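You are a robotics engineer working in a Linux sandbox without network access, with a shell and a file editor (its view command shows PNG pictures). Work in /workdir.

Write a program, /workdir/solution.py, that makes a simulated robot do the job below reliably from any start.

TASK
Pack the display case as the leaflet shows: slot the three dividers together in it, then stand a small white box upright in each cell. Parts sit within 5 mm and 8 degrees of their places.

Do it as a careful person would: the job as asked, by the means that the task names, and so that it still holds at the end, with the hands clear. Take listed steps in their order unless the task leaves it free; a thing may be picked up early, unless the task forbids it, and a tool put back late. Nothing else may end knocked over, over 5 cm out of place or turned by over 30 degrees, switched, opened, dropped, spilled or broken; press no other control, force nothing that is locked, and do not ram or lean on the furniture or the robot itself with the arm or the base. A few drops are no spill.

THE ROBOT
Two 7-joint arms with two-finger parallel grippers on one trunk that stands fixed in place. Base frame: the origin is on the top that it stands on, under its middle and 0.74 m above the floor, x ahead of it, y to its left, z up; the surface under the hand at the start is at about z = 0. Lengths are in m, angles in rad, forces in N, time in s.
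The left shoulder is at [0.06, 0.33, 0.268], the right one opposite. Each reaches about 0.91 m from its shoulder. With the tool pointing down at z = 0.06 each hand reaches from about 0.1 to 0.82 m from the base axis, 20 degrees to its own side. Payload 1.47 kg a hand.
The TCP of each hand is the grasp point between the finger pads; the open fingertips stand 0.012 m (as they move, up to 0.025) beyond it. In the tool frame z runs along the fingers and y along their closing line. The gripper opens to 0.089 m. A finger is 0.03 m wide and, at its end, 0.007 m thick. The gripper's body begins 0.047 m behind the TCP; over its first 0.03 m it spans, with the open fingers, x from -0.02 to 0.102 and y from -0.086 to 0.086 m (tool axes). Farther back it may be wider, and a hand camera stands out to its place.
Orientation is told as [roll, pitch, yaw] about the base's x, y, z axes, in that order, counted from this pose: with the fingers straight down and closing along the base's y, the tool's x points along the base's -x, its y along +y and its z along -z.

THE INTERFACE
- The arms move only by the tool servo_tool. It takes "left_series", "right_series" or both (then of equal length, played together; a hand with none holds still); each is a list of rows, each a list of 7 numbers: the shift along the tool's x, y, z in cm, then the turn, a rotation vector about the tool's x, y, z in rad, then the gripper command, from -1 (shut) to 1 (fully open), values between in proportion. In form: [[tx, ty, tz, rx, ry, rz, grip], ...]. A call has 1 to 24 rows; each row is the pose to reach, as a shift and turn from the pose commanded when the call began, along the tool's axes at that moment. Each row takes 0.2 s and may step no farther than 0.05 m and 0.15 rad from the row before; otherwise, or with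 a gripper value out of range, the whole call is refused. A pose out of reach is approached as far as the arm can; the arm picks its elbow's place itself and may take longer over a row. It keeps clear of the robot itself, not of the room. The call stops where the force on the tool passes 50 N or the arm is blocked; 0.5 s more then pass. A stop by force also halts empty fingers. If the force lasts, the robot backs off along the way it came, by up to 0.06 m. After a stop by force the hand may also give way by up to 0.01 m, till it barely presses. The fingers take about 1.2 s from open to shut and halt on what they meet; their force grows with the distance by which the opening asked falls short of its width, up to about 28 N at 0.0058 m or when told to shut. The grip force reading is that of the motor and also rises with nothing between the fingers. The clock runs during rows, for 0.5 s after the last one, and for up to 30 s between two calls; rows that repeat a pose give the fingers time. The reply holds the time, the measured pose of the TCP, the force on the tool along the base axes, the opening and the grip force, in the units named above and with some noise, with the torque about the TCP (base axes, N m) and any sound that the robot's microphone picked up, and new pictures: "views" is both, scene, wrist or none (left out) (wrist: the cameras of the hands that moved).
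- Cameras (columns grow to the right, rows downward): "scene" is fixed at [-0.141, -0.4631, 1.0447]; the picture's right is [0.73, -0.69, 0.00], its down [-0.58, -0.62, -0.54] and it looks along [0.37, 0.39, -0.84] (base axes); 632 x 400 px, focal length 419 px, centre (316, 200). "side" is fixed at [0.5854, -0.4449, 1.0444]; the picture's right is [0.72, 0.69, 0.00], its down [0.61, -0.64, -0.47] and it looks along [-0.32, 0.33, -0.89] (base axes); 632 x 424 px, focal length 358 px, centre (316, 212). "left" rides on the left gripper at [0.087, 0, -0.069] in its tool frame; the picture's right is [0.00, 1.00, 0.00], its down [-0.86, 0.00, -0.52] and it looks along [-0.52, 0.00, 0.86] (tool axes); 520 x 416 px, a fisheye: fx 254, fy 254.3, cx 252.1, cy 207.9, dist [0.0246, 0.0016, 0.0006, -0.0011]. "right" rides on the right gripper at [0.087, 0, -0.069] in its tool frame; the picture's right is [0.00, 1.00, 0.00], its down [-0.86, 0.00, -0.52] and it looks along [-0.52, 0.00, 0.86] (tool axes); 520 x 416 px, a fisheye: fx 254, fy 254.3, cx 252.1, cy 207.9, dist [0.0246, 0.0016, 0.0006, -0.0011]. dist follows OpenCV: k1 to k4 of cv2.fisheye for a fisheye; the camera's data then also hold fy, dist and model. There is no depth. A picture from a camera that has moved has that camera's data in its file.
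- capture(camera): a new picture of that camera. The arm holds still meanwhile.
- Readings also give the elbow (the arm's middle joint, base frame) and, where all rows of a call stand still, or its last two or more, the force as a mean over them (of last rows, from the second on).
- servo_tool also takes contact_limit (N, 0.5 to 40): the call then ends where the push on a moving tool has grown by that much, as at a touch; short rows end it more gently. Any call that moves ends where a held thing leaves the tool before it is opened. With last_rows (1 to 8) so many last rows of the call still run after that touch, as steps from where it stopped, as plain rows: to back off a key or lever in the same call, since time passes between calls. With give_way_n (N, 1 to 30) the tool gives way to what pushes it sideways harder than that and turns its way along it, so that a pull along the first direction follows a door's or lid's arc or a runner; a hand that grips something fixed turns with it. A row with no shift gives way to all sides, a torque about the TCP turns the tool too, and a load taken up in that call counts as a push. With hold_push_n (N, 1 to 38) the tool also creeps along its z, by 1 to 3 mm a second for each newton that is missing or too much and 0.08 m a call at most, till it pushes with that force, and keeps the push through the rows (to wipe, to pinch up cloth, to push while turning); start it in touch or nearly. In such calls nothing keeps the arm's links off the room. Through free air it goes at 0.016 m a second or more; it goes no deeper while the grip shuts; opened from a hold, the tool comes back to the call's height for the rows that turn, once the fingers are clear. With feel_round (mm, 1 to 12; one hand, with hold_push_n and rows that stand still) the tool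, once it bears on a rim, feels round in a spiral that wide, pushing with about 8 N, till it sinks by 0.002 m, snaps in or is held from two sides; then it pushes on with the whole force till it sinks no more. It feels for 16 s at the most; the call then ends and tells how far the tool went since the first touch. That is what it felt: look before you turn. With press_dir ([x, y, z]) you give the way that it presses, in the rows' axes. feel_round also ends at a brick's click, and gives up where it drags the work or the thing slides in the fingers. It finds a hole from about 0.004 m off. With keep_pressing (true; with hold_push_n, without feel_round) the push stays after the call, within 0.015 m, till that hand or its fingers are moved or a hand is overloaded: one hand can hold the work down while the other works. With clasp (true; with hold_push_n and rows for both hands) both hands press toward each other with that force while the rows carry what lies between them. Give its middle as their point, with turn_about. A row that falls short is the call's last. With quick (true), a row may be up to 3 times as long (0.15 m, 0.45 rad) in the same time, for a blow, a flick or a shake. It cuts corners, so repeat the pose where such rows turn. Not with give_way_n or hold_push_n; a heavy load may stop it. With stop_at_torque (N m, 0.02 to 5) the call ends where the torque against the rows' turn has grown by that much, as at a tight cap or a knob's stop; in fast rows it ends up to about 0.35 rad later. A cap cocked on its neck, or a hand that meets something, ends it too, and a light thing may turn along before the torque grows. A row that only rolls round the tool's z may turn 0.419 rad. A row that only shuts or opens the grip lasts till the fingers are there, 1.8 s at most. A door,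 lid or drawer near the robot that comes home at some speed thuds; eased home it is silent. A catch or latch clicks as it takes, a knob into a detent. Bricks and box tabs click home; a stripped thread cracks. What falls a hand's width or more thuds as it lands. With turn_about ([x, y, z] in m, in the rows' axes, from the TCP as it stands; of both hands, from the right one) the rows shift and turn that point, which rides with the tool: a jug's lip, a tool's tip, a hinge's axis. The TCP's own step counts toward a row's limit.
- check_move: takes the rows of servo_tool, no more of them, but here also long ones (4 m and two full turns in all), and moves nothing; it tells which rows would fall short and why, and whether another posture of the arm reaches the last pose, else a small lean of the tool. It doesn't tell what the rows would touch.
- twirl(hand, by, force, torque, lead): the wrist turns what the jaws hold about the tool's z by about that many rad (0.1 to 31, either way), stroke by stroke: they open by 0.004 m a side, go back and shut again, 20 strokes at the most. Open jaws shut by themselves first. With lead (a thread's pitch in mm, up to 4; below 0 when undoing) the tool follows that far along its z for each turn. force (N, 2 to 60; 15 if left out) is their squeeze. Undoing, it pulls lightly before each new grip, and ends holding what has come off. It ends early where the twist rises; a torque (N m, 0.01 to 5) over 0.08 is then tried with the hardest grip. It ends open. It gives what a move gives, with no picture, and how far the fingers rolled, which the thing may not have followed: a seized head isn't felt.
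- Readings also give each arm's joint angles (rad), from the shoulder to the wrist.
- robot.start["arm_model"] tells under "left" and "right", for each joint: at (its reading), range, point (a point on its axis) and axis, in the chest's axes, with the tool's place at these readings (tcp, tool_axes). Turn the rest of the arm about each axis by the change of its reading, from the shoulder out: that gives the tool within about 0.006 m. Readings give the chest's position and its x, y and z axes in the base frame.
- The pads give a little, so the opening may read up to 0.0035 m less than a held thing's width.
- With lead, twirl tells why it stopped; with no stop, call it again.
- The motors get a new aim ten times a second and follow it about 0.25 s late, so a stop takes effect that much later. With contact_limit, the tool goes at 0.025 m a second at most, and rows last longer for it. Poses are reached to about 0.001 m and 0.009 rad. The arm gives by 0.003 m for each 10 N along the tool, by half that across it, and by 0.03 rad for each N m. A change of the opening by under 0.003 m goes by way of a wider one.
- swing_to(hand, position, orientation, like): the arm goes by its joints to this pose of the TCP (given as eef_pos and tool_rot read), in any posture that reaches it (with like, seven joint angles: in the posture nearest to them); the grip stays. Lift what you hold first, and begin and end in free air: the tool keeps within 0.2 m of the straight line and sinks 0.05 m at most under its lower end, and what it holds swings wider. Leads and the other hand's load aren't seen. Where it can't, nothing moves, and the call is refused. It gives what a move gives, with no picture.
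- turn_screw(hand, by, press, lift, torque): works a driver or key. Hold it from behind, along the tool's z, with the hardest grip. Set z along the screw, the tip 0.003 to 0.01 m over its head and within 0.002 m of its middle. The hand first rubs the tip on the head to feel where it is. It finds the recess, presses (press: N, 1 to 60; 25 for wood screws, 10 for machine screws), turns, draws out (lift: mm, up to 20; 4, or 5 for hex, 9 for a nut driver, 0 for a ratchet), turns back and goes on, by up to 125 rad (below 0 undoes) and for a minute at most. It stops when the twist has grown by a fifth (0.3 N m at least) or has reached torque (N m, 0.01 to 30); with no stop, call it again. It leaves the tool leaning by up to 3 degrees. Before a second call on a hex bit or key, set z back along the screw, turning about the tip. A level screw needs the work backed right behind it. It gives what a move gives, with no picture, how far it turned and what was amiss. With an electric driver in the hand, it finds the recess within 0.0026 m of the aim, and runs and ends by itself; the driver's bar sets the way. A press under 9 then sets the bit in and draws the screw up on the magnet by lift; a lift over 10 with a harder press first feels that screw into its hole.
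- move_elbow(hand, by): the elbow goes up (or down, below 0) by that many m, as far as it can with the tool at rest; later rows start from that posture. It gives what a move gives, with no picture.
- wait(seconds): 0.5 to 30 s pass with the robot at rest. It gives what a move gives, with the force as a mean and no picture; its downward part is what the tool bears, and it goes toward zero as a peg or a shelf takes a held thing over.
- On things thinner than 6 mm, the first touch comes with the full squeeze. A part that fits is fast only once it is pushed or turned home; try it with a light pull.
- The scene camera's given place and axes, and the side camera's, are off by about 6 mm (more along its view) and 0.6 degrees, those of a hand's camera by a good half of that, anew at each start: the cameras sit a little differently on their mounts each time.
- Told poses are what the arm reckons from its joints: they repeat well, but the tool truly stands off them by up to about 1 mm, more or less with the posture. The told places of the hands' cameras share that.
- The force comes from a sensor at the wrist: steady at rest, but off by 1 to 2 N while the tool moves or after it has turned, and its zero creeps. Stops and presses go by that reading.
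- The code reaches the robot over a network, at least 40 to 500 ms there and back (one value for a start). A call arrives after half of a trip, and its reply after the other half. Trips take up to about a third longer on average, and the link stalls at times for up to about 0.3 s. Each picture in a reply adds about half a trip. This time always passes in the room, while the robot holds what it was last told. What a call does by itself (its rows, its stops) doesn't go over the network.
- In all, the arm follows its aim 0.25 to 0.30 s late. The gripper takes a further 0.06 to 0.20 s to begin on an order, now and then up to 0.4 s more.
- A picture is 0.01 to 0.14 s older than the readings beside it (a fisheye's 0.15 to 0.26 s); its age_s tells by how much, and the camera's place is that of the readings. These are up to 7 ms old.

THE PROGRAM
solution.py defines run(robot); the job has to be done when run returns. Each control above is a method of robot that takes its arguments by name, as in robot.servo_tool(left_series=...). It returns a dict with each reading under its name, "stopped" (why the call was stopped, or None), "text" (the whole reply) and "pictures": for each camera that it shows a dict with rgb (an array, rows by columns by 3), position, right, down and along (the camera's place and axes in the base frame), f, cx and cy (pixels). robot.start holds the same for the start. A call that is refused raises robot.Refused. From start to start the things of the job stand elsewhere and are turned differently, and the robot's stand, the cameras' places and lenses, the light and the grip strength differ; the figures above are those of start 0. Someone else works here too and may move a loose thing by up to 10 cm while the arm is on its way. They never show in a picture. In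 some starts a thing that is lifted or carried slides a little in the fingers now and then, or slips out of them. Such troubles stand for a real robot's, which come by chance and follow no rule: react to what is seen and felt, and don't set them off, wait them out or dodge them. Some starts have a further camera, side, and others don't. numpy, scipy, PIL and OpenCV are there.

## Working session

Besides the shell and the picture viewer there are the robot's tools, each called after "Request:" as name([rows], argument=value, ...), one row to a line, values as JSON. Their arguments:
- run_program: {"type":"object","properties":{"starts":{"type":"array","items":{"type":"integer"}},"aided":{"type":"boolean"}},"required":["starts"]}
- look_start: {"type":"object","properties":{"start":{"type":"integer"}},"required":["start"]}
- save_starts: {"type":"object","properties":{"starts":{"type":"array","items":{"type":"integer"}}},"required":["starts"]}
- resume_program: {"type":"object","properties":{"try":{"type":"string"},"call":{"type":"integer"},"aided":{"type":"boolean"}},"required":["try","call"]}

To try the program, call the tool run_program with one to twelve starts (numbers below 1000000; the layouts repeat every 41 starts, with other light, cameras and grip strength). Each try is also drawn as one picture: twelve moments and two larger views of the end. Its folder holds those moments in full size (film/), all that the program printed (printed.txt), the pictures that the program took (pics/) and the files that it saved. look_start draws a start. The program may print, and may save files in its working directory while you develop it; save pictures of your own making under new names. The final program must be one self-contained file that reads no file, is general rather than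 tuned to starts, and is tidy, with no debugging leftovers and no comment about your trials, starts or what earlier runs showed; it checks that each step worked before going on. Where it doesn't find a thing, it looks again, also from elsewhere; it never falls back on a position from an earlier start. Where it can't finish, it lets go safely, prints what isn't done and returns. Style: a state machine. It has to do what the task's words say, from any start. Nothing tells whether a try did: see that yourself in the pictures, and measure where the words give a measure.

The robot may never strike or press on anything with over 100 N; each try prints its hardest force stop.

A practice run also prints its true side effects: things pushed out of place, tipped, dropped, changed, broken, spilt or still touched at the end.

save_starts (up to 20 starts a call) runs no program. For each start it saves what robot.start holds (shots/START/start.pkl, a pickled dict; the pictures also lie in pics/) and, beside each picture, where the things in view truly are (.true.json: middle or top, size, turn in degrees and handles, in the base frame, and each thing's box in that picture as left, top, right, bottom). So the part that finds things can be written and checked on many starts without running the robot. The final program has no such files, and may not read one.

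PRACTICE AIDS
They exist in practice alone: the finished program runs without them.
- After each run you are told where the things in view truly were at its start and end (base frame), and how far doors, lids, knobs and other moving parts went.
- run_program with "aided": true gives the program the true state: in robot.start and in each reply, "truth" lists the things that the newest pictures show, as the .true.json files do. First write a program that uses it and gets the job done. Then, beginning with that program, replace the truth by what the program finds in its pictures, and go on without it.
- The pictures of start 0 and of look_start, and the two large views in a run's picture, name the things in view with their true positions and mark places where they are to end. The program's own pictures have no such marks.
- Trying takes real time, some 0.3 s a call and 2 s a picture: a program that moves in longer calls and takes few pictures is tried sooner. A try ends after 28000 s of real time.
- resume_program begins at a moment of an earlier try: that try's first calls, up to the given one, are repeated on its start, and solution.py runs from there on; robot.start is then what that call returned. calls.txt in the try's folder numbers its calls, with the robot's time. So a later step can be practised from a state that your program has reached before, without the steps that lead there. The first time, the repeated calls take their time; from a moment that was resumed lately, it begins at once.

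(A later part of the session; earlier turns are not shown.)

```bash
cd /workdir/dev; cat p5_job.py | sed -n 1,460p
```

```text
# ------------------------------------------------------------------------------ the job

SURVEYS = ([(angle, 0.36, 0.42, 0.3) for angle in (1.1, 0.45, -0.2, -0.85)],
           [(angle, 0.27, 0.44, 0.1) for angle in (1.5, 0.7, -0.1, -0.9)],
           [(angle, 0.42, 0.46, 0.5) for angle in (0.9, 0.4, -0.1, -0.6)])
# Turn of the hand, its lean, the camera's distance, and the point of the case that it looks at.
CALIBRATION_VIEWS = ((-1.9, 0, 0.20, (0, 0)), (-0.9, 0.4, 0.25, (0.04, 0)), (0, 0, 0.19, (-0.04, 0)),
                     (0.9, -0.15, 0.30, (0, 0)), (1.9, 0.15, 0.21, (0, 0)))
ROUND_VIEWS = ((-1.5, -0.2), (0, 0.75), (1.5, -0.2), (0, -0.2), (-0.9, 0.65), (0.9, 0.65), (0, 0.3), (-1.5, 0.1),
               (1.5, 0.1), (0, 1.0))
CAMERA_SPREADS = np.array([0.003, 0.003, 0.005, 0.007, 0.007, 0.007, 0.003])
LOOKOUT_HEIGHT = 0.23   # clear of a box that has landed on top of the dividers
SHOWING_HEIGHT = 0.30
TOUCH = 4               # N
INSERTION_FORCE = 7     # N
STROKE_FORCE = 8        # N
LEAST_RATING = 0.3      # of a part that is seen from near by
MOST_MISSES = 8
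MOST_RESCUES = 16      # till the next part is packed
MOST_SETBACKS = 30
MOST_STEPS = 500


@dataclass(eq=False)
class Place:
    """Where a part belongs; `pose` is in the frame of the case, whose y points away from the robot."""
    name: str
    kind: str
    pose: np.ndarray
    part: Thing = None


def packing_order():
    def place(name, kind, x=0.0, y=0.0, yaw=0.0):
        return Place(name, kind, upright((x, y, CARD + (SIZES[kind][2] - SIZES["case"][2]) / 2), yaw))

    rows = {"far": ROW_PITCH, "near": -ROW_PITCH, "middle": 0}
    columns = {"left": -COLUMN_PITCH / 2, "right": COLUMN_PITCH / 2}
    return ([place("the short divider", "short divider", yaw=np.pi / 2)]
            + [place(f"the {row} long divider", "long divider", y=rows[row] / 2) for row in ("far", "near")]
            + [place(f"the {row} {column} box", "box", columns[column], rows[row]) for row in rows for column in columns])


def sits_at(part, pose, proud):
    """Whether the part is at `pose`, either end first, or up to `proud` above it."""
    offset = inverse(pose) @ part.pose
    askew = max(tilt_of(offset), abs(wrap(yaw_of(offset), np.pi)))
    return np.linalg.norm(offset[:2, 3]) < 0.007 and -0.004 < offset[2, 3] < proud and askew < 0.1


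class Aiming:
    """Learns from where a part is stopped how far the aim at its place is off."""

    def __init__(self, place, goal):
        """`goal` is the part's pose in the frame of the case."""
        self.errors = lattice(np.arange(-18, 19), np.arange(-12, 13)) * 0.0005
        self.odds = (1 + np.sum((self.errors / (0.003, 0.002)) ** 2, axis=1)) ** -2
        # How far short it stops if it is too far toward its +x, +y, -x or -y, and if it is off in two of these ways.
        if place.kind == "box":
            beyond = carry(goal, np.r_[np.eye(3)[:2], -np.eye(3)[:2]] * (COLUMN_PITCH, ROW_PITCH, 0))
            outside = (np.abs(beyond) > np.array(SIZES["case"]) / 2).any(axis=1)
            self.ledges, self.corner = np.where(outside, 0.077, 0.088), 0.077
        elif place.kind == "long divider":
            self.ledges, self.corner = np.tile((0.077, 0.044), 2), 0.088
        else:
            self.ledges, self.corner = np.tile((0.045, 0.033), 2), 0.077

    def shortfalls(self, aim):
        off = self.errors + aim
        too_far = np.c_[off, -off] > 0.0012
        return np.maximum((too_far * self.ledges).max(axis=1), (too_far.sum(axis=1) > 1) * self.corner)

    def best(self):
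        return max(self.errors, key=lambda aim: self.odds[self.shortfalls(aim) == 0].sum())

    def learn(self, aim, shortfall):
        expected = self.shortfalls(aim)
        self.odds *= np.where(expected == 0, 0.002, 0.1 + np.exp(-((expected - shortfall) / 0.008) ** 2))


class Job:
    """The state machine. Each state is a method that does one step, checks it and returns the next state."""

    def __init__(self, robot):
        readings = dict(robot.start)
        self.robot = robot
        self.arms = [Arm(robot, name, readings) for name in ("right", "left")]
        self.arms[1].other, self.arms[0].other = self.arms
        self.bench = Bench(self.arms)
        self.places = packing_order()
        self.views = []
        self.surveys = self.setbacks = self.misses = self.rescues = 0
        self.calibrated = False
        self.barred = set()     # ways to take or bring a part that have failed since the last one was packed
        self.put_off = set()    # fallen parts that wait till there is more room round them
        self.doubted = set()    # places and fallen parts that were checked a second time
        self.place = self.part = self.transfer = self.aiming = self.remedy = None

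    def run(self):
        state = self.raise_hands
        for _ in range(MOST_STEPS):
            try:
                state = state()
            except (Setback, self.robot.Refused) as setback:
                print(f"Setback: {setback}")
                self.setbacks += 1
                state = self.recover
            if state == self.finish or self.setbacks > MOST_SETBACKS or self.rescues > MOST_RESCUES:
                break
        self.finish()

    # states: getting to know the bench

    def raise_hands(self):
        for arm in self.arms:
            arm.move(at_height(arm.aim, max(SWING_HEIGHT + 0.01, arm.aim[2, 3])))
        for arm in sorted(self.arms, key=lambda arm: -abs(arm.pose[1, 3])):
            arm.swing(arm.parking)
        return self.survey

    def survey(self):
        self.views = []
        for arm in (self.arm, self.arm.other):
            self.use(arm)
            arm.asked_opening = FULL_OPENING
            for viewpoint in SURVEYS[self.surveys % len(SURVEYS)]:
                if self.travel(arm, arm.outward(*viewpoint)):
                    self.views.append(arm.look())
        self.surveys += 1
        return self.find_parts if self.calibrated else self.find_case

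    def find_case(self):
        self.bench.things = [thing for _, thing in find("case", self.views, [], 1)]
        self.bench.things += [thing for _, thing in find("leaflet", self.views, self.bench.things, 1, 0.65)]
        if len(self.bench.things) < 2 and self.surveys < len(SURVEYS):
            return self.survey
        return self.calibrate_cameras if self.bench.case else self.finish

    def calibrate_cameras(self):
        for arm in (self.arm, self.arm.other):
            self.use(arm)
            self.views += self.look_at_case(arm)
            views = [view for view in self.views if view.arm is arm]
            if not views or calibrate(views, self.bench.case, self.bench.things, CAMERA_SPREADS) < 80:
                raise Setback(f"the {arm.name} camera does not show the rim of the case well enough")
        self.calibrated = True
        return self.find_parts

    def find_parts(self):
        things = self.bench.things
        if not self.bench.stand:
            for _, self.bench.stand in find("stand", self.views, things, 1, 0.45):
                things += [Thing(kind, self.bench.stand.pose @ frame((0, y, 0))) for kind, y in STAND_SLOTS]
        for kind in PARTS:
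            if kind in self.missing and (self.bench.stand or kind == "box"):
                things += [thing for _, thing in find(kind, self.views, things, self.missing.count(kind))]
        return self.find_fallen if self.missing and self.part else self.take_stock

    def take_stock(self):
        return self.survey if self.missing and self.surveys < len(SURVEYS) else self.choose

    # states: fetching a part

    def choose(self):
        """Picks the part and the grasp for the next place, so that the later places can be served as well."""
        places = [place for place in self.places if not place.part]
        if not places:
            return self.inspect
        self.place = places[0]
        loose = self.bench.all(self.place.kind, packed=False)
        if not loose:
            return self.survey if self.surveys < len(SURVEYS) else self.finish
        parts = [part for part in loose if not part.astray]
        self.transfer = parts and self.best_transfer(parts, places)
        for self.part in loose:
            if self.part.astray and not (self.transfer and self.part in self.put_off):
                return self.examine
        if not self.transfer:
            self.barred.clear()
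            raise Setback(f"no arm can bring {self.place.name}")
        self.part = self.transfer.part
        return self.approach

    def approach(self):
        transfer, part = self.transfer, self.part
        self.use(transfer.arm)
        self.barred.add(transfer.key)
        self.arm.asked_opening = approach_opening(part)
        if not self.travel(self.arm, lifted(part, part.pose) @ transfer.grasp):
            return self.choose
        self.spot_part(0.012)
        return self.grip if self.rehearse() else self.choose

    def grip(self):
        arm, part, grasp = self.arm, self.part, self.transfer.grasp
        arm.move(shifted(part.pose @ grasp, 0.05 * UP))
        self.spot_part(0.005 if part.kind == "box" else 0.008)
        if not arm.move(shifted(part.pose @ grasp, 0.04 * UP), part.pose @ grasp, step=0.005, contact_limit=5):
            raise Setback(f"the fingers did not get down round the {part.kind}")
        arm.settle(part.pose @ grasp)
        arm.set_opening(0)
        view = arm.look()
        arm.hold = Hold(part, inverse(upright(part.middle, yaw_of(view.tool @ inverse(grasp)))) @ view.tool)
        self.check_grip()
        arm.hold.watch(view)
        self.barred.discard(self.transfer.key)
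        return self.lift

    def lift(self):
        self.raise_part()
        self.check_hold()
        return self.bring

    def bring(self):
        if not self.travel(self.arm, lifted(self.part, self.transfer.goal) @ self.arm.hold.grasp):
            self.check_grip()
            self.barred |= {self.arm, self.transfer.key}
            raise Setback(f"the {self.arm.name} arm finds no way to carry the {self.part.kind}")
        self.aiming, self.misses = Aiming(self.place, inverse(self.bench.case.pose) @ self.transfer.goal), 0
        return self.align if self.transfer.packs else self.set_down

    def set_down(self):
        """Stands the held box on the bench, for another grasp."""
        self.check_grip()
        self.let_go(self.arm)
        self.part.pose = self.transfer.goal
        return self.examine if self.part.astray else self.choose

    # states: packing it

    def align(self):
        """Holds the part level just above its place."""
        self.check_hold()
        self.arm.move(self.hovering(self.transfer.goal) @ self.arm.hold.grasp, step=0.015)
        self.check_hold()
        return self.insert

    def insert(self):
        """Lowers the part gently; where it meets something, it is lifted again for a better aim."""
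        arm, aim = self.arm, self.aiming.best()
        goal = self.transfer.goal @ frame((*aim, 0))
        stages = [self.hovering(goal), shifted(goal, 0.094 * UP), shifted(goal, 0.05 * UP)]
        if self.part.kind == "box" and self.misses:
            stages[1:2] = self.corner_first(goal)
        for stage in stages:
            if not arm.move(stage @ arm.hold.grasp, step=0.003, contact_limit=INSERTION_FORCE):
                break
            arm.settle(stage @ arm.hold.grasp)
        else:
            seat = goal @ arm.hold.grasp
            arm.move(shifted(seat, self.last_height(seat) * UP), step=0.003, contact_limit=INSERTION_FORCE)
        self.check_grip()
        if self.part.kind == "box" and self.part.middle[2] - goal[2, 3] < 0.05:
            return self.release
        self.check_hold()
        shortfall = self.part.middle[2] - goal[2, 3]
        if shortfall < min(self.aiming.ledges.min() - 0.009, 0.033):
            return self.release
        only_a_leaning_divider = self.part.kind == "box" and not self.misses and shortfall > 0.083
        if not only_a_leaning_divider:
            self.aiming.learn(aim, shortfall)
        self.misses += 1
        arm.move(at_height(arm.aim, (self.hovering(goal) @ arm.hold.grasp)[2, 3]), step=0.01)
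        may_hang_askew = self.part.kind != "box" and arm.hold.slide.any()
        if self.misses >= (3 if may_hang_askew else MOST_MISSES):
            raise Setback(f"{self.place.name} does not go in")
        return self.insert

    def release(self):
        self.arm.set_opening(self.arm.opening + 0.011)
        self.arm.hold = None
        return self.press

    def press(self):
        """Pushes the part home with the shut fingers, and feels how high its top then stands."""
        part, excess = self.part, self.feel_top(finger=1)
        if excess < -0.003:
            excess = self.feel_top(finger=-1)
        if abs(excess) > 0.003:
            raise Setback(f"the top of {self.place.name} is {1000 * excess:.0f} mm off its height")
        part.pose, part.packed, part.astray, self.place.part = self.transfer.goal, True, False, part
        self.barred.clear()
        self.surveys = self.rescues = 0
        self.arm.withdraw()
        return self.choose

    def inspect(self):
        """Looks whether each box shows its striped top in its cell; one that does not is felt again."""
        self.arm.asked_opening = FULL_OPENING
        views = self.look_round(self.bench.case.middle + 0.08 * UP, 2, 0.22)
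        for self.place in self.places:
            self.part = self.place.part
            if self.part.kind == "box" and self.place not in self.doubted:
                if sum(mark.response is stripe for view in views for mark, _ in sight(view, self.part, 0.005, [])) < 6:
                    self.doubted.add(self.place)
                    self.part.packed, self.place.part = False, None
                    return self.revisit
        return self.finish

    def revisit(self):
        """Takes a hand over a part that seems to be in its place, to press it."""
        part = self.part
        ways = [(arm, grasp, cost) for arm in self.arms for grasp, cost in grasps(part, PICKING_OFFSETS)]
        self.transfer = self.bench.cheapest_transfer(part, self.goal_of(self.place), ways, self.barred)
        if self.transfer:
            self.use(self.transfer.arm)
            self.barred.add(self.transfer.key)
            if self.travel(self.arm, lifted(part, self.transfer.goal) @ self.transfer.grasp):
                return self.press
        raise Setback(f"no hand gets over {self.place.name}")

    # states: finding a lost part

    def recover(self):
        """Gets the hands clear. A part that is still held is measured anew, any other is looked for."""
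        self.arm.come_to_rest()
        for arm in self.arms:
            if not arm.holds:
                self.let_go(arm)
        if self.arm.holds:
            self.raise_part()
            return self.remeasure_case if self.misses == MOST_MISSES else self.regrasp
        if not self.calibrated:
            return self.survey
        return self.search if self.part in self.bench.things and not self.part.packed else self.take_stock

    def search(self):
        """Looks from high up at where the part was last known."""
        hand = self.arm.pose[:2, 3]
        back = (self.part.middle[:2] - hand) / 2
        target = np.r_[hand + unit(back) * min(np.linalg.norm(back), 0.12), 0.03]
        self.arm.asked_opening = FULL_OPENING
        self.bench.things.remove(self.part)
        self.views, self.surveys = self.look_round(target, 3, 0.40), 0
        return self.find_fallen

    def find_fallen(self):
        """Seeks a missing part, however it lies, in the latest views."""
        if self.part in self.bench.things or self.part.kind not in self.missing:
            self.part = Thing(self.missing[0], np.eye(4))
        found = [self.finder(self.part, pair).search() for pair in zip(self.views, self.views[1:])]
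        pose, rating = max(found, key=lambda result: result[1], default=(None, 0))
        if rating < LEAST_RATING / 2:
            return self.take_stock
        self.part.pose, self.part.astray = pose, True
        self.bench.things.append(self.part)
        return self.examine

    def examine(self):
        """Measures from near by how the part lies."""
        part, views = self.part, []
        for arm in sorted(self.arms, key=lambda arm: np.linalg.norm(arm.shoulder - part.middle) - 0.15 * (arm is self.arm)):
            if len(views) < 3:
                self.use(arm)
                arm.asked_opening = FULL_OPENING
                views += self.look_round(part.middle, *((6, 0.26) if part in self.doubted else (4, 0.30)))
        expected, rating = part.pose, 0
        if views:
            part.pose, rating = self.finder(part, views).search()
            if apart(expected, part.pose)[0] < 0.08 and self.remeasure_neighbours(views):
                part.pose, rating = self.finder(part, views).search()
        if rating < LEAST_RATING:
            self.bench.things.remove(part)
            return self.take_stock
        return self.judge if apart(expected, part.pose)[0] < 0.08 else self.examine

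    def judge(self):
        """Tells a part that has landed in a place, or stands as it should, from one that has to be rescued."""
        part, vacant = self.part, [place for place in self.places if not place.part]
        for self.place in vacant:
            if self.place.kind == part.kind and sits_at(part, self.goal_of(self.place), 0.02):
                return self.revisit
        self.place = vacant[0]
        stood = standing(part.kind, (*part.middle[:2], yaw_of(part.pose))).pose
        if sits_at(part, stood, 0.004) and self.bench.case.distance(part.middle) > 0:
            part.pose, part.astray = stood, False
        if self.missing and self.surveys < len(SURVEYS):
            return self.find_fallen
        return self.rescue if part.astray and part.kind == self.place.kind else self.choose

    # states: getting a fallen part back

    def rescue(self):
        """Takes the part as it lies if a hand can; else tips it up or drags it to where there is room."""
        part, plans = self.part, Rescue(self.bench, self.part)
        self.rescues += 1
        self.remedy = plans.seizure(part.pose, self.barred)
        if self.remedy:
            return self.seize
        in_the_way = self.bench.case.distance(carry(part.pose, part.skin()) * (1, 1, 0.1)).min() < 0
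        if not in_the_way and part not in self.put_off:
            self.put_off.add(part)
            if any(not other.astray for other in self.bench.all(part.kind, packed=False)):
                return self.choose
        self.remedy = (plans.tipping(part.pose, self.barred) or plans.drag(self.barred)
                       or plans.tipping(part.pose, self.barred, hands=1) or plans.drag(self.barred, anywhere=True))
        if self.remedy:
            return self.tip_up if isinstance(self.remedy, Tipping) else self.drag
        if not self.barred and part in self.doubted:
            print(f"No hand can get at the fallen {part.kind}.")
            return self.finish
        self.barred.clear()
        self.doubted.add(part)
        return self.examine

    def seize(self):
        way, part = self.remedy, self.part
        self.use(way.arm)
        self.barred.add(way.key)
        if not self.come_down(self.arm, part.pose @ way.reach, way.opening):
            return self.rescue
        if way.first:
            self.straddle(way)
        self.arm.set_opening(width_in(part, way.grasp) - 0.017)     # if they miss, the fingers catch nothing else
        self.arm.hold = Hold(part, inverse(part.pose) @ self.arm.pose if way.first else way.grasp)
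        return self.ease_up if way.skew > SPAN_ROLL else self.lift_out

    def ease_up(self):
        """A part that is pinched askew while it rests on something only turns into line as the fingers rise."""
        arm, before = self.arm, np.inf
        while not arm.holds and arm.hold.width < arm.opening < before - 0.0004:
            before = arm.opening
            arm.move(shifted(arm.aim, 0.018 * UP), step=0.003, contact_limit=15)
        return self.lift_out

    def lift_out(self):
        """A nearly upright part is first straightened: cocked between the walls it would take the case along."""
        arm, part = self.arm, self.part
        self.check_grip()
        self.use(arm)
        if tilt_of(part.pose) < 0.3:
            straight = upright(part.middle + (0.002 + abs(part.pose[2, 0]) * part.half[0]) * UP, yaw_of(part.pose))
            arm.move(straight @ arm.hold.grasp, step=0.004, contact_limit=INSERTION_FORCE)
        for rise in (0.025, 0.075):
            arm.move(shifted(arm.aim, rise * UP), step=0.005, contact_limit=15)
            self.check_grip()
        self.raise_part()
        return self.regrasp

    def tip_up(self):
        """Raises one end of a lying box; a box that only slides holds the fingers back instead of pushing them on."""
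        way = self.remedy
        self.barred.add(way.key)
        back, _, up = self.stroke(way.arm, *way.stroke()) @ way.hinge[:3, :3]
        if up < 2 or back > 0.15 * up:
            raise Setback("the box has not risen")
        self.part.pose = way.outcome(self.part.pose, RAISED)
        return self.push_upright if way.grasp is None else self.catch

    def catch(self):
        """The other hand takes the raised end, lightly as long as the first one presses on the box."""
        part, grasp, presser, self.arm = self.part, self.remedy.grasp, self.arm, self.arm.other
        if not self.come_down(self.arm, part.pose @ grasp, FULL_OPENING):
            raise Setback(f"the {self.arm.name} arm does not get to the raised box")
        self.arm.set_opening(width_in(part, grasp) - 0.001)
        presser.withdraw()
        self.arm.set_opening(0)
```

```bash
cd /workdir/dev; cat p5_job.py | sed -n 461,861p; cat spy.py
```

```text
        self.arm.hold = Hold(part, grasp)
        return self.lift_out

    def push_upright(self):
        """With no second hand in reach: pushes the foot of the raised box under it."""
        self.arm.move(shifted(self.arm.aim, -FOLLOW_THROUGH * UP), step=0.004, contact_limit=STROKE_FORCE)
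        self.arm.withdraw()
        return self.examine

    def drag(self):
        arm, start, end = self.remedy
        self.barred.add(spot_of(self.part.pose))
        self.stroke(arm, start, end)
        arm.withdraw()
        self.part.pose = shifted(self.part.pose, (end - start)[:3, 3])
        return self.examine

    def regrasp(self):
        """Gets a known grasp: a divider is measured in the hand, a box stood down as upright as can be."""
        if self.part.kind != "box":
            return self.show
        self.use(self.arm)
        self.part.astray, grasp = True, self.arm.hold.grasp
        for turn in map(quarter_turn, (0, 1, -1, 2)):
            self.transfer = slant_of(turn @ grasp) < MOST_SLANT and self.relay(self.part, [(self.arm, grasp, 0)], turn)
            if self.transfer:
                return self.bring
        return self.lay_aside

    def show(self):
        """Holds the divider up to the other hand's camera, to measure how it sits in the fingers."""
        arm, part, hold = self.arm, self.part, self.arm.hold
        self.step_aside(arm.other)
        pose = tool_pose((0, 0, 0), 0.5 * arm.side) @ inverse(hold.grasp)
        self.present([shifted(pose, (x, 0.03 * arm.side, SHOWING_HEIGHT) - pose[:3, 3]) for x in (0.33, 0.27, 0.39)])
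        arm.other.asked_opening = FULL_OPENING
        views = []
        for distance, turn in itertools.product((0.23, 0.28), (0.9, 0.05, 0.5)):
            pose = view_pose(part.middle, -arm.side * (np.pi / 2 - turn), -0.85, distance)
            if len(views) < 2 and self.travel(arm.other, pose):
                views.append(arm.other.look())
        self.check_grip()
        if views:
            pose, rating = self.finder(part, views).refine(arm.pose @ hold.possible_poses())
            if rating > LEAST_RATING:
                hold.correct(inverse(arm.pose) @ pose)
        self.transfer = arm not in self.barred and suits_packing(part, hold.grasp) and self.onward(arm, hold.grasp)
        return self.level if self.transfer else self.hand_over

    def hand_over(self):
        """The other hand takes the divider by its top, or by an end if there is no room at the top."""
        giver, taker, part = self.arm, self.arm.other, self.part
        plans, given = Rescue(self.bench, part), giver.hold.grasp
        options = sorted(plans.takeovers(given), key=lambda option: option[1] + 10 * (not self.onward(taker, option[0])))
        for taken, _ in options:
            pose = plans.meeting(giver, given, taken)
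            if pose is not None:
                break
        else:
            return self.lay_aside
        self.step_aside(taker)
        self.present([pose])
        taker.asked_opening = approach_opening(part)
        waiting = backed_off(part.pose @ taken, STANDOFF)
        if not self.travel(taker, waiting):
            return self.lay_aside
        if taker.move(part.pose @ taken, step=0.004, contact_limit=TOUCH):
            taker.set_opening(0)
        if not taker.grips(width_in(part, taken)):
            taker.set_opening(approach_opening(part))
            taker.move(waiting, step=0.01)
            raise Setback(f"the {taker.name} hand did not get hold of the {part.kind}")
        self.arm, taker.hold, giver.hold = taker, Hold(part, taken), None
        self.barred -= {giver, taker}
        giver.set_opening(giver.opening + 0.016)
        giver.move(backed_off(giver.aim, STANDOFF), step=0.008)
        self.check_grip()
        return self.show

    def level(self):
        """Turns the divider upright and takes note of its pattern, as after an ordinary grip."""
        self.use(self.arm)
        self.check_grip()
        self.present([upright(self.part.middle, yaw_of(self.part.pose))])
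        self.arm.hold.watch(self.arm.look())
        return self.bring

    def lay_aside(self):
        """Puts down a part that cannot be passed on, to take it in another way."""
        self.put_down()
        return self.search

    def remeasure_case(self):
        """The free hand looks whether the case has moved."""
        self.misses = 0
        self.step_aside(self.arm)
        self.check_grip()
        self.arm.other.asked_opening = FULL_OPENING
        views, case = self.look_at_case(self.arm.other), self.bench.case
        hiders = [thing for thing in self.bench.things if thing is not case]
        trials = [copy.copy(case), *(thing for _, thing in find("case", views, [], 1, 0.2))]
        if views:
            change = max(trials, key=lambda trial: calibrate(views, trial, hiders, 0 * CAMERA_SPREADS)).pose @ inverse(case.pose)
            for thing in self.bench.packing:
                thing.pose = change @ thing.pose
        return self.regrasp

    def finish(self):
        """The last state: lets go, clears the hands away and tells what is not done."""
        try:
            if self.arm.holds:
                self.put_down()
            for arm in self.arms:
                self.let_go(arm)
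            for arm in self.arms:
                self.park(arm)
        except (Setback, self.robot.Refused) as setback:
            print(f"Setback: {setback}")
        undone = [place.name for place in self.places if not place.part]
        print("Not in place: " + ", ".join(undone) + "." if undone else "The case is packed.")

    # moves

    def use(self, arm):
        """One arm works; the other waits behind the bench's edge."""
        self.park(arm.other)
        self.arm = arm

    def park(self, arm):
        if arm.parked:
            return
        if arm.other.parked and not arm.may_swing(arm.aim):
            self.travel(arm, arm.gate_to(arm.aim))
        if not arm.may_swing(arm.aim):
            self.step_aside(arm)
        tangled = not arm.may_swing(arm.aim)
        if tangled and not arm.hold and arm.aim[2, 3] > SHOWING_HEIGHT - 0.03:
            self.step_aside(arm.other)
            arm.swing(arm.aside)
        if not self.travel(arm, arm.parking):
            raise Setback(f"the {arm.name} arm cannot get out of the way")

    def step_aside(self, arm):
        if not arm.parked:
            self.travel(arm, arm.aside)

    def travel(self, arm, end):
        """Takes the hand, with what it holds, to `end` by a clear way; tells whether it got there."""
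        if not np.isfinite(arm.strain(end)):
            return False
        if not arm.hold and arm.may_swing(arm.aim) and arm.may_swing(end) and arm.swing(end):
            return True
        if arm.parked:
            arm.swing(arm.gate_to(end) if arm.other.parked else arm.aside)
        path = next(filter(arm.can_follow, self.routes(arm, arm.aim, end, arm.hold)), None)
        if path is None or not arm.move(*path, step=0.048):
            return False
        if not arm.hold and arm.other.parked and np.abs(arm.elbow_up(end) - arm.joints).max() > 0.35:
            arm.swing(end)
        return True

    def routes(self, arm, start, end, hold):
        """A few clear paths for the hand with what it holds."""
        if hold:
            routes = self.bench.routes(arm, start, end, hold.width, load_balls(hold.part, hold.grasp), [hold.part])
        else:
            routes = self.bench.routes(arm, start, end, max(arm.opening, arm.asked_opening))
        return itertools.islice(routes, 10)

    def rehearse(self):
        """Asks the robot whether it can make the whole transfer, before anything is touched."""
        part, grasp, goal = self.part, self.transfer.grasp, self.transfer.goal
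        high = lifted(part, part.pose) @ grasp
        return any(self.arm.can_follow([part.pose @ grasp, high, *path, goal @ grasp])
                   for path in self.routes(self.arm, high, lifted(part, goal) @ grasp, Hold(part, grasp)))

    def come_down(self, arm, pose, opening):
        """Feels the way down to `pose`; tells whether the arm has a way there at all."""
        high, *lower = way_in(pose)
        arm.asked_opening = opening
        if not (self.travel(arm, high) and arm.can_follow(lower)):
            return False
        arm.set_opening(opening)
        if not arm.move(*lower, step=0.004, contact_limit=TOUCH):
            raise Setback(f"the {arm.name} hand met something on its way to the {self.part.kind}")
        arm.settle(pose)
        return True

    def stroke(self, arm, start, end):
        """Presses the shut fingers on the part and takes them from `start` to `end`; gives the force on them there."""
        self.use(arm)
        if not self.come_down(arm, shifted(start, 0.008 * UP), 0):
            raise Setback(f"the {arm.name} arm does not get to the {self.part.kind}")
        unloaded = arm.reading("force")
        if arm.move(shifted(start, -0.015 * UP), step=0.001, contact_limit=2):
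            raise Setback(f"the {self.part.kind} is not under the fingers")
        end = at_height(end, arm.aim[2, 3])
        arm.move(end, step=max(0.0015, apart(arm.aim, end)[0] / 23.5), hold_push_n=STROKE_FORCE)
        arm.aim = arm.pose
        return arm.reading("force") - unloaded

    def straddle(self, way):
        """Gets the open fingers round a flat divider, which barely fits: one nudges it, then the other comes down.

        The hand swerves as the divider does, and ends level where a finger has to get right down to the bench.
        """
        arm, part, first, tip = self.arm, self.part, way.first, fingertip(FULL_OPENING)
        middle = carry(inverse(arm.aim), part.middle)[0]
        touch = np.clip(middle, -FINGER_WIDTH / 2, FINGER_WIDTH / 2)
        swerve = first * NUDGE * (middle - touch) / ((middle - touch) ** 2 + part.half[0] ** 2 / 3)
        on_bench = carry(part.pose @ way.grasp, lattice([0], (-part.half[2], part.half[2]), [tip]))[:, 2].min() < 0.005
        skew = on_bench * np.clip(np.arcsin(arm.aim[2, 1]) + first * SPAN_ROLL, -0.37, 0.37)
        turn = turned_about((touch, first * FULL_OPENING / 2, tip), (skew - first * SPAN_ROLL, 0, swerve))
        nudge = frame(turn[:3, :3] @ (0, -first * (SPAN_GAP + NUDGE), -0.0003))
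        arm.move(backed_off(arm.aim, -0.009), step=0.0008, contact_limit=2)
        arm.move(arm.aim @ nudge, step=0.0015, contact_limit=TOUCH)
        arm.move(backed_off(arm.aim @ turn, 0.003), step=0.004, contact_limit=TOUCH)
        if not arm.move(backed_off(arm.aim, -0.016 - abs(skew) * FULL_OPENING), step=0.001, contact_limit=2) and on_bench:
            arm.move(arm.aim, rest=4, hold_push_n=STROKE_FORCE)
            arm.aim = arm.pose

    def raise_part(self):
        """Lifts the held part straight up to the height at which it is carried."""
        arm = self.arm
        arm.move(shifted(arm.aim, 0.03 * UP), step=0.012)
        self.check_grip()
        high = lifted(self.part, self.part.pose) @ arm.hold.grasp
        if high[2, 3] > arm.aim[2, 3]:
            arm.move(at_height(arm.aim, high[2, 3]))

    def present(self, poses):
        """Takes the held part to the first of the poses that the arm gets to."""
        arrived = any(self.arm.holds and self.travel(self.arm, pose @ self.arm.hold.grasp) for pose in poses)
        self.check_grip()
        if not arrived:
            self.put_down()
            raise Setback(f"the {self.arm.name} arm cannot hold the {self.part.kind} up")

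    def put_down(self):
        """Sets the held part down on a free spot, or else on what is below it."""
        arm = self.arm
        self.step_aside(arm.other)
        pose = arm.pose @ inverse(arm.hold.grasp)
        slant = inverse(upright(pose[:3, 3], yaw_of(pose))) @ pose
        for place, turn in itertools.product(self.bench.free_places(self.part)[:60:3], (np.eye(4), HALF_TURN)):
            if self.travel(arm, lifted(self.part, place @ turn @ slant) @ arm.hold.grasp):
                break
        self.part.pose = arm.pose @ inverse(arm.hold.grasp)
        self.let_go(arm)

    @staticmethod
    def let_go(arm):
        """Lowers what is in the fingers till it rests on something, opens them and draws the hand clear."""
        arm.set_opening(arm.asked_opening)
        if arm.opening > arm.asked_opening + 0.0012:
            arm.move(at_height(arm.aim, 0), step=0.004, contact_limit=TOUCH)
            arm.set_opening(arm.opening + 0.012)
        arm.hold = None
        arm.withdraw()

    def look_round(self, target, count, distance):
        """Up to `count` views of `target` from different sides."""
        arm, views = self.arm, []
        for turn, lean in ROUND_VIEWS:
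            if len(views) < count:
                views += self.look_from(arm, view_pose(target, arm.azimuth(target) + turn, lean, distance), LOOKOUT_HEIGHT)
        return views

    def look_at_case(self, arm):
        case, views = self.bench.case, []
        for turn, lean, distance, spot in CALIBRATION_VIEWS:
            target = carry(case.pose, (*spot, case.half[2]))
            views += self.look_from(arm, view_pose(target, arm.azimuth(target) + turn, lean, distance), HAND_FLOOR)
        return views

    def look_from(self, arm, pose, floor):
        return [arm.look()] if self.travel(arm, at_height(pose, max(pose[2, 3], floor))) else []

    # checks and measurements

    def check_grip(self):
        arm = self.arm
        if not arm.holds:
            raise Setback(f"the {self.part.kind} is not in the fingers, which stand {1000 * arm.opening:.0f} mm apart")
        self.part.pose = arm.pose @ inverse(arm.hold.grasp)

    def check_hold(self):
        """Takes a picture and finds in it how the part sits in the fingers."""
        view = self.arm.look()
        if self.arm.holds and self.arm.hold.update(view) < 0.4:
            raise Setback(f"the {self.part.kind} has slid in the fingers")
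        self.check_grip()

    def feel_top(self, finger):
        """Presses on the part in its place with one of the shut fingers; gives how much too high its top is."""
        arm, part, goal = self.arm, self.part, self.transfer.goal
        touch = goal @ frame((0, finger * FINGER_THICKNESS / 2, 0)) @ self.transfer.grasp
        tips = carry(touch, lattice((-FINGER_WIDTH / 2, FINGER_WIDTH / 2), [0], [fingertip(0)]))
        touch = shifted(touch, (goal[2, 3] + part.half[2] - tips[:, 2].min()) * UP)
        above = shifted(touch, (max(0, part.middle[2] - goal[2, 3]) + 0.008) * UP)
        arm.move(at_height(arm.aim, above[2, 3] + 0.004), step=0.01)
        arm.set_opening(0)
        if arm.opening < 0.001:
            arm.move(above, shifted(touch, -0.007 * UP), step=0.002, contact_limit=INSERTION_FORCE)
        return arm.pose[2, 3] - touch[2, 3]

    def spot_part(self, reach):
        """Measures the waiting part from above."""
        part = copy.copy(self.part)
        marks = measure(part, self.arm.look(), reach, [thing for thing in self.bench.things if thing is not self.part])
        if len(marks) < 7 or (part.kind == "box" and not any(mark.along[1] for mark in marks)):
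            raise Setback(f"the {part.kind} is not where it was")
        self.part.pose = part.pose

    def remeasure_neighbours(self, views):
        """Looks whether the part has pushed the stand or other loose parts as it fell, and tells if so."""
        skin, stand, pushed = carry(self.part.pose, self.part.skin()), self.bench.stand, False
        if stand and stand.distance(skin).min() < 0.07:
            score, plate = home_in("plate", place_of(stand), views, [], 0.007, 14)
            if score > max(0.6, likeness("plate", place_of(stand)[None], views, [])[0] + 0.25):
                stand.pose, pushed = at_height(plate.pose, stand.middle[2]), True
        for other in [thing for thing in self.bench.things if thing.kind in PARTS and not thing.packed]:
            if other is not self.part and other.distance(skin).min() < 0.07:
                finder = self.finder(other, views)
                near, anywhere = finder.polish(other.pose[None]), finder.search()
                pose, rating = anywhere if anywhere[1] > max(near[1] + 0.15, LEAST_RATING) else near
                if rating < LEAST_RATING / 3:
                    self.bench.things.remove(other)
                    pushed = True
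                elif not sits_at(other, pose, 0.004):
                    other.pose, other.astray, pushed = pose, True, True
        return pushed

    def finder(self, part, views):
        return Finder(part.kind, views, self.bench.solids([part]), self.bench.case)

    # plans

    @property
    def missing(self):
        """The kind of each part whose whereabouts are not known."""
        needed = [place.kind for place in self.places]
        return [kind for kind in PARTS for _ in range(needed.count(kind) - len(self.bench.all(kind)))]

    def goal_of(self, place):
        return self.bench.case.pose @ place.pose

    def onward(self, arm, grasp):
        """The transfer that takes the part to its place in this grasp, or None."""
        return self.bench.cheapest_transfer(self.part, self.goal_of(self.place), [(arm, grasp, 0)], ())

    def best_transfer(self, parts, places):
        """A transfer for the first of the places; failing that, one that stands a box elsewhere."""
        pickups = {part: self.bench.pickups(part, part.pose) for part in parts}
        options = [[self.bench.cheapest_transfer(part, self.goal_of(place), pickups[part], self.barred) for part in parts]
                   for place in places[:len(parts)]]
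        costs = np.array([[option.cost if option else 100 for option in row] for row in options], float)
        costs[0] *= 1.5
        relays = (self.relay(part, pickups[part], np.eye(4)) for part in parts if part.kind == "box" and pickups[part])
        return options[0][linear_sum_assignment(costs)[1][0]] or next(filter(None, relays), None)

    def relay(self, box, pickups, turn):
        """A transfer that stands the box, turned from upright by `turn`, where it can be fetched again."""
        bench, options = self.bench, []
        for rank, place in enumerate(bench.free_places(box)[:240:3]):
            transfer = len(options) < 4 and bench.cheapest_transfer(box, place @ turn, pickups, self.barred)
            sequel = transfer and self.sequel(box, place @ turn)
            if sequel:
                options.append((transfer.cost + sequel.cost + 0.05 * rank, transfer))
        return min(options, key=first_of, default=(0, None))[1]

    def sequel(self, box, pose):
        """How a box that stands at `pose` gets to its place, or at least nearer to upright; or None."""
        quarter_turns = round(tilt_of(pose) / (np.pi / 2))
        if not quarter_turns:
            return self.bench.cheapest_transfer(box, self.goal_of(self.place), self.bench.pickups(box, pose), ())
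        way = Rescue(self.bench, box).seizure(pose, ())
        return way if way and regrasps_after(box, way.grasp) < quarter_turns else None

    def hovering(self, goal):
        """The part's pose over `goal`, clear of all that is in the case."""
        top = max(thing.middle[2] + thing.half[2] for thing in self.bench.packing)
        return at_height(goal, max(top, 0.091) + 0.012 + self.part.half[2])

    def corner_first(self, goal):
        """Poses by which a box enters with the corner by the short divider, and so parts the long ones."""
        x, _, z = self.part.half
        inward = np.sign((self.bench.case.middle - goal[:3, 3]) @ goal[:3, 0])
        tipped = goal @ turned_about((inward * x, 0, 0.005 - z), (0, inward * 0.11, 0))
        return [shifted(tipped, 0.094 * UP), shifted(tipped, 0.080 * UP), shifted(goal, 0.080 * UP)]

    def last_height(self, seat):
        """How far above `seat` the way down ends: the fingers do not fit in beside a packed box."""
        fingers = placed_balls(seat, hand_balls(2 * self.part.half[1]))
        beside = [box for box in self.bench.all("box", packed=True) if (box.distance(fingers[:, :3]) < fingers[:, 3]).any()]
        lowest = (fingers[:, 2] - fingers[:, 3]).min()
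        return max([box.middle[2] + box.half[2] + 0.001 - lowest for box in beside], default=-0.004)


def run(robot):
    Job(robot).run()


# ---- development only
import pickle,time,traceback
np.set_printoptions(precision=1,suppress=True,linewidth=220)
LOG=[];OUT=[];CUR={'tag':'','t0':time.time(),'limit':3300};_print=print
class Done(Exception): pass
def say(*a): OUT.append(' '.join(str(x) for x in a))
def print(*a): say('>>>',*a);_print(*a)
def _things(T):
    out=[]
    for t in T or []:
        k={'display case':'case','small white box':'box'}.get(t['name'],t['name'])
        if k in SIZES: out.append(Thing(k,upright(t['centre'],np.radians(t['yaw']))));out[-1].tilt=t['tilt']
    return out
class Spy:
    def __init__(s,r): s.r=r;s.start=r.start;s.Refused=r.Refused
    def __getattr__(s,n):
        def call(**k):
            try: r=getattr(s.r,n)(**k)
            except s.Refused as e: say('   refused',n,str(e)[:150]);raise
            if r.get('truth'): CUR['truth']=r['truth']
            if n=='check_move':
                if 'short' in r['text'] and not OUT[-1].startswith('   check'): say('   check:',r['text'][:30],r['text'].partition('(')[2][:90])
            elif n=='capture':
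                J=CUR['job'];a=[a for a in J.arms if a.name==k['camera']][0];p=dict(r['pictures'][a.name]);p['png']=cv2.imencode('.png',p.pop('rgb'))[1]
                LOG.append(dict(tag=CUR['tag'],name=a.name,pic=p,truth=r.get('truth'),mount=a.camera_mount,cal=a.camera_error,things=[(t.kind,t.pose,t.packed,t.astray) for t in J.bench.things if t is not J.part],stand=J.bench.stand and J.bench.stand.pose,part=J.part and (J.part.kind,J.part.pose),grasp=J.arm.hold and J.arm.hold.grasp,rd={k:v for k,v in a.readings.items() if k not in('pictures','truth','text','arm_model')}))
            else:
                h=k.get('hand') or('left' if 'left_series' in k else 'right')
                if r.get('stopped') and CUR['tag'] not in('press',) and not(CUR['tag']=='insert' and 'contact' in r['stopped'][:80] and 0): say('   stop',CUR['tag'],r['stopped'][11:60],np.array(r[h+'_eef_pos'])*1e3,'F',r[h+'_force'])
            if r.get('heard'): say('   HEARD',r['heard'])
            return r
        return call
_update=Hold.update
def _u(s,v):
    a=_update(s,v);sl=np.r_[s.slide[:3]*1e3,np.degrees(s.slide[3:])]
    if a<.75 or np.abs(sl-getattr(s,'last',0)).max()>1.2: say(f'   hold #{len(LOG)-1} {a:.2f}',sl)
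    s.last=sl;return a
Hold.update=_u
_learn=Aiming.learn
def _l(s,aim,sh): say('   miss',aim*1e3,round(sh*1e3,1));_learn(s,aim,sh)
Aiming.learn=_l
def _near(kind,p):
    c=[t for l in LOG[-2:] for t in _things(l['truth']) if t.kind==kind]
    return min(c,key=lambda t:np.linalg.norm(t.middle-p)) if c else None
def _err(kind,P):
    t=_near(kind,P[:3,3]);return t and np.r_[(P[:3,3]-t.middle)*1e3,np.degrees(tilt_of(P))-t.tilt]
_refine=Finder.polish
_rn=Job.remeasure_neighbours
def rn(J,v):
    CUR['mute']=1;old={t:t.pose for t in J.bench.things+[J.bench.stand] if t};r=_rn(J,v);CUR['mute']=0
    if r: say('   PUSHED',[(t.kind,(P[:3,3]*1e3).round(),(t.middle*1e3).round() if t in J.bench.things+[J.bench.stand] else 'gone') for t,P in old.items() if t.pose is not P or t not in J.bench.things+[J.bench.stand]])
    return r
Job.remeasure_neighbours=rn
def _r(s,poses):
    P,r=_refine(s,poses);CUR.get('mute') or say(f'   found {s.kind} {r:.2f}',(P[:3,3]*1e3).round(),'tilt',round(np.degrees(tilt_of(P))),'err',_err(s.kind,P));return P,r
Finder.polish=_r
_correct=Hold.correct
def _c(s,P):
    g=s.grasp;_correct(s,P);d=inverse(g)@s.grasp;say('   corrected',d[:3,3]*1e3,np.degrees(rotvec_of(d)),'err',_err(s.part.kind,CUR['job'].arm.pose@inverse(s.grasp)))
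Hold.correct=_c
_st=Job.stroke
def st(J,a,s,e):
    f=_st(J,a,s,e);d=unit((s-e)[:3,3]);say('   F',round(f@d,1),round(f[2],1));return f
Job.stroke=st
QUIET='raise_hands survey find_case take_stock approach grip lift bring align insert release judge find_fallen'.split()
def _wrap(name):
    f=getattr(Job,name)
    def g(J):
        if time.time()-CUR['t0']>CUR['limit']: raise Done('TIME')
        CUR['tag']=name;r=f(J);a=J.arm;pre=f"{a.readings['clock']:.0f} #{len(LOG)-1} {name}"
        if name=='calibrate_cameras': say(pre,*[np.r_[b.camera_error[:3]*1e3,np.degrees(b.camera_error[3:6])*10,b.camera_error[6]*1e3] for b in J.arms],J.bench.case.middle*1e3,round(np.degrees(yaw_of(J.bench.case.pose)),2))
        elif name=='find_parts': say(pre,J.missing,[(t.kind[:2],*(t.middle[:2]*1e3).round().astype(int).tolist()) for t in J.bench.things if not t.packed])
        elif name=='choose':
            if r==J.approach: t=J.transfer;say(pre,J.place.name,t.arm.name,f'cost {t.cost:.1f} lean {np.arcsin(t.grasp[2,0]):.1f} off {t.grasp[0,3]*1e3:.0f}',t.part.middle[:2]*1e3,'' if t.packs else 'RELAY')
        elif name=='regrasp' and r==J.bring: t=J.transfer;say(pre,f'cost {t.cost:.1f} slant {slant_of(t.goal@t.grasp):.2f} tilt {tilt_of(t.goal):.1f}',t.goal[:2,3]*1e3)
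        elif name=='press': say('  ',pre,'misses',J.misses)
        elif name=='rescue':
            w=J.remedy;say(pre,CUR['names'][r.__func__],f'{w.arm.name} first {w.first} cost {w.cost:.1f} slant {slant_of(J.part.pose@w.reach):.1f} at {w.grasp[:3,3]*1e3} suits {suits_packing(J.part,w.grasp)}' if isinstance(w,Seizure) else (w.arm.name,round(np.degrees(yaw_of(w.hinge))),round(float(w.risen),2),'alone' if w.grasp is None else 'two') if isinstance(w,Tipping) else '')
        elif name not in QUIET: say(pre,a.name,'->',CUR['names'].get(getattr(r,'__func__',0)))
        return r
    setattr(Job,name,g);CUR.setdefault('names',{})[g]=name
for _n in QUIET+'calibrate_cameras find_parts choose set_down press inspect revisit recover search examine rescue seize ease_up lift_out catch push_upright tip_up drag regrasp show hand_over level lay_aside remeasure_case finish'.split():
    if hasattr(Job,_n): _wrap(_n)
def run(robot):
    say('begin')
    try:
        CUR['job']=J=Job(Spy(robot));J.run()
    except Done as e: say('DONE',e)
    except Exception: say(traceback.format_exc()[-900:]);raise
    finally:
        say('real s',round(time.time()-CUR['t0']),'cpu',round(time.process_time()));pickle.dump(LOG,open('log.pkl','wb'));open('out.txt','w').write('\n'.join(OUT)+'\n')
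```

```bash
cd /workdir; cat runs/044_start124/out.txt; cat runs/044_start124/printed.txt | tail
```

```text
begin
   found long divider 0.53 [417. 337.  18.] tilt 110 err [-0.5  0.   1.3  0.4]
599 #3 examine left -> examine
   found long divider 0.84 [418. 337.  17.] tilt 111 err [-0.1  0.2  0.5  1.1]
630 #7 examine left -> judge
630 #7 rescue choose 
630 #7 choose the far long divider left cost 0.0 lean 0.0 off -30 [366.  559.2] 
DONE TIME
real s 603 cpu 33
```

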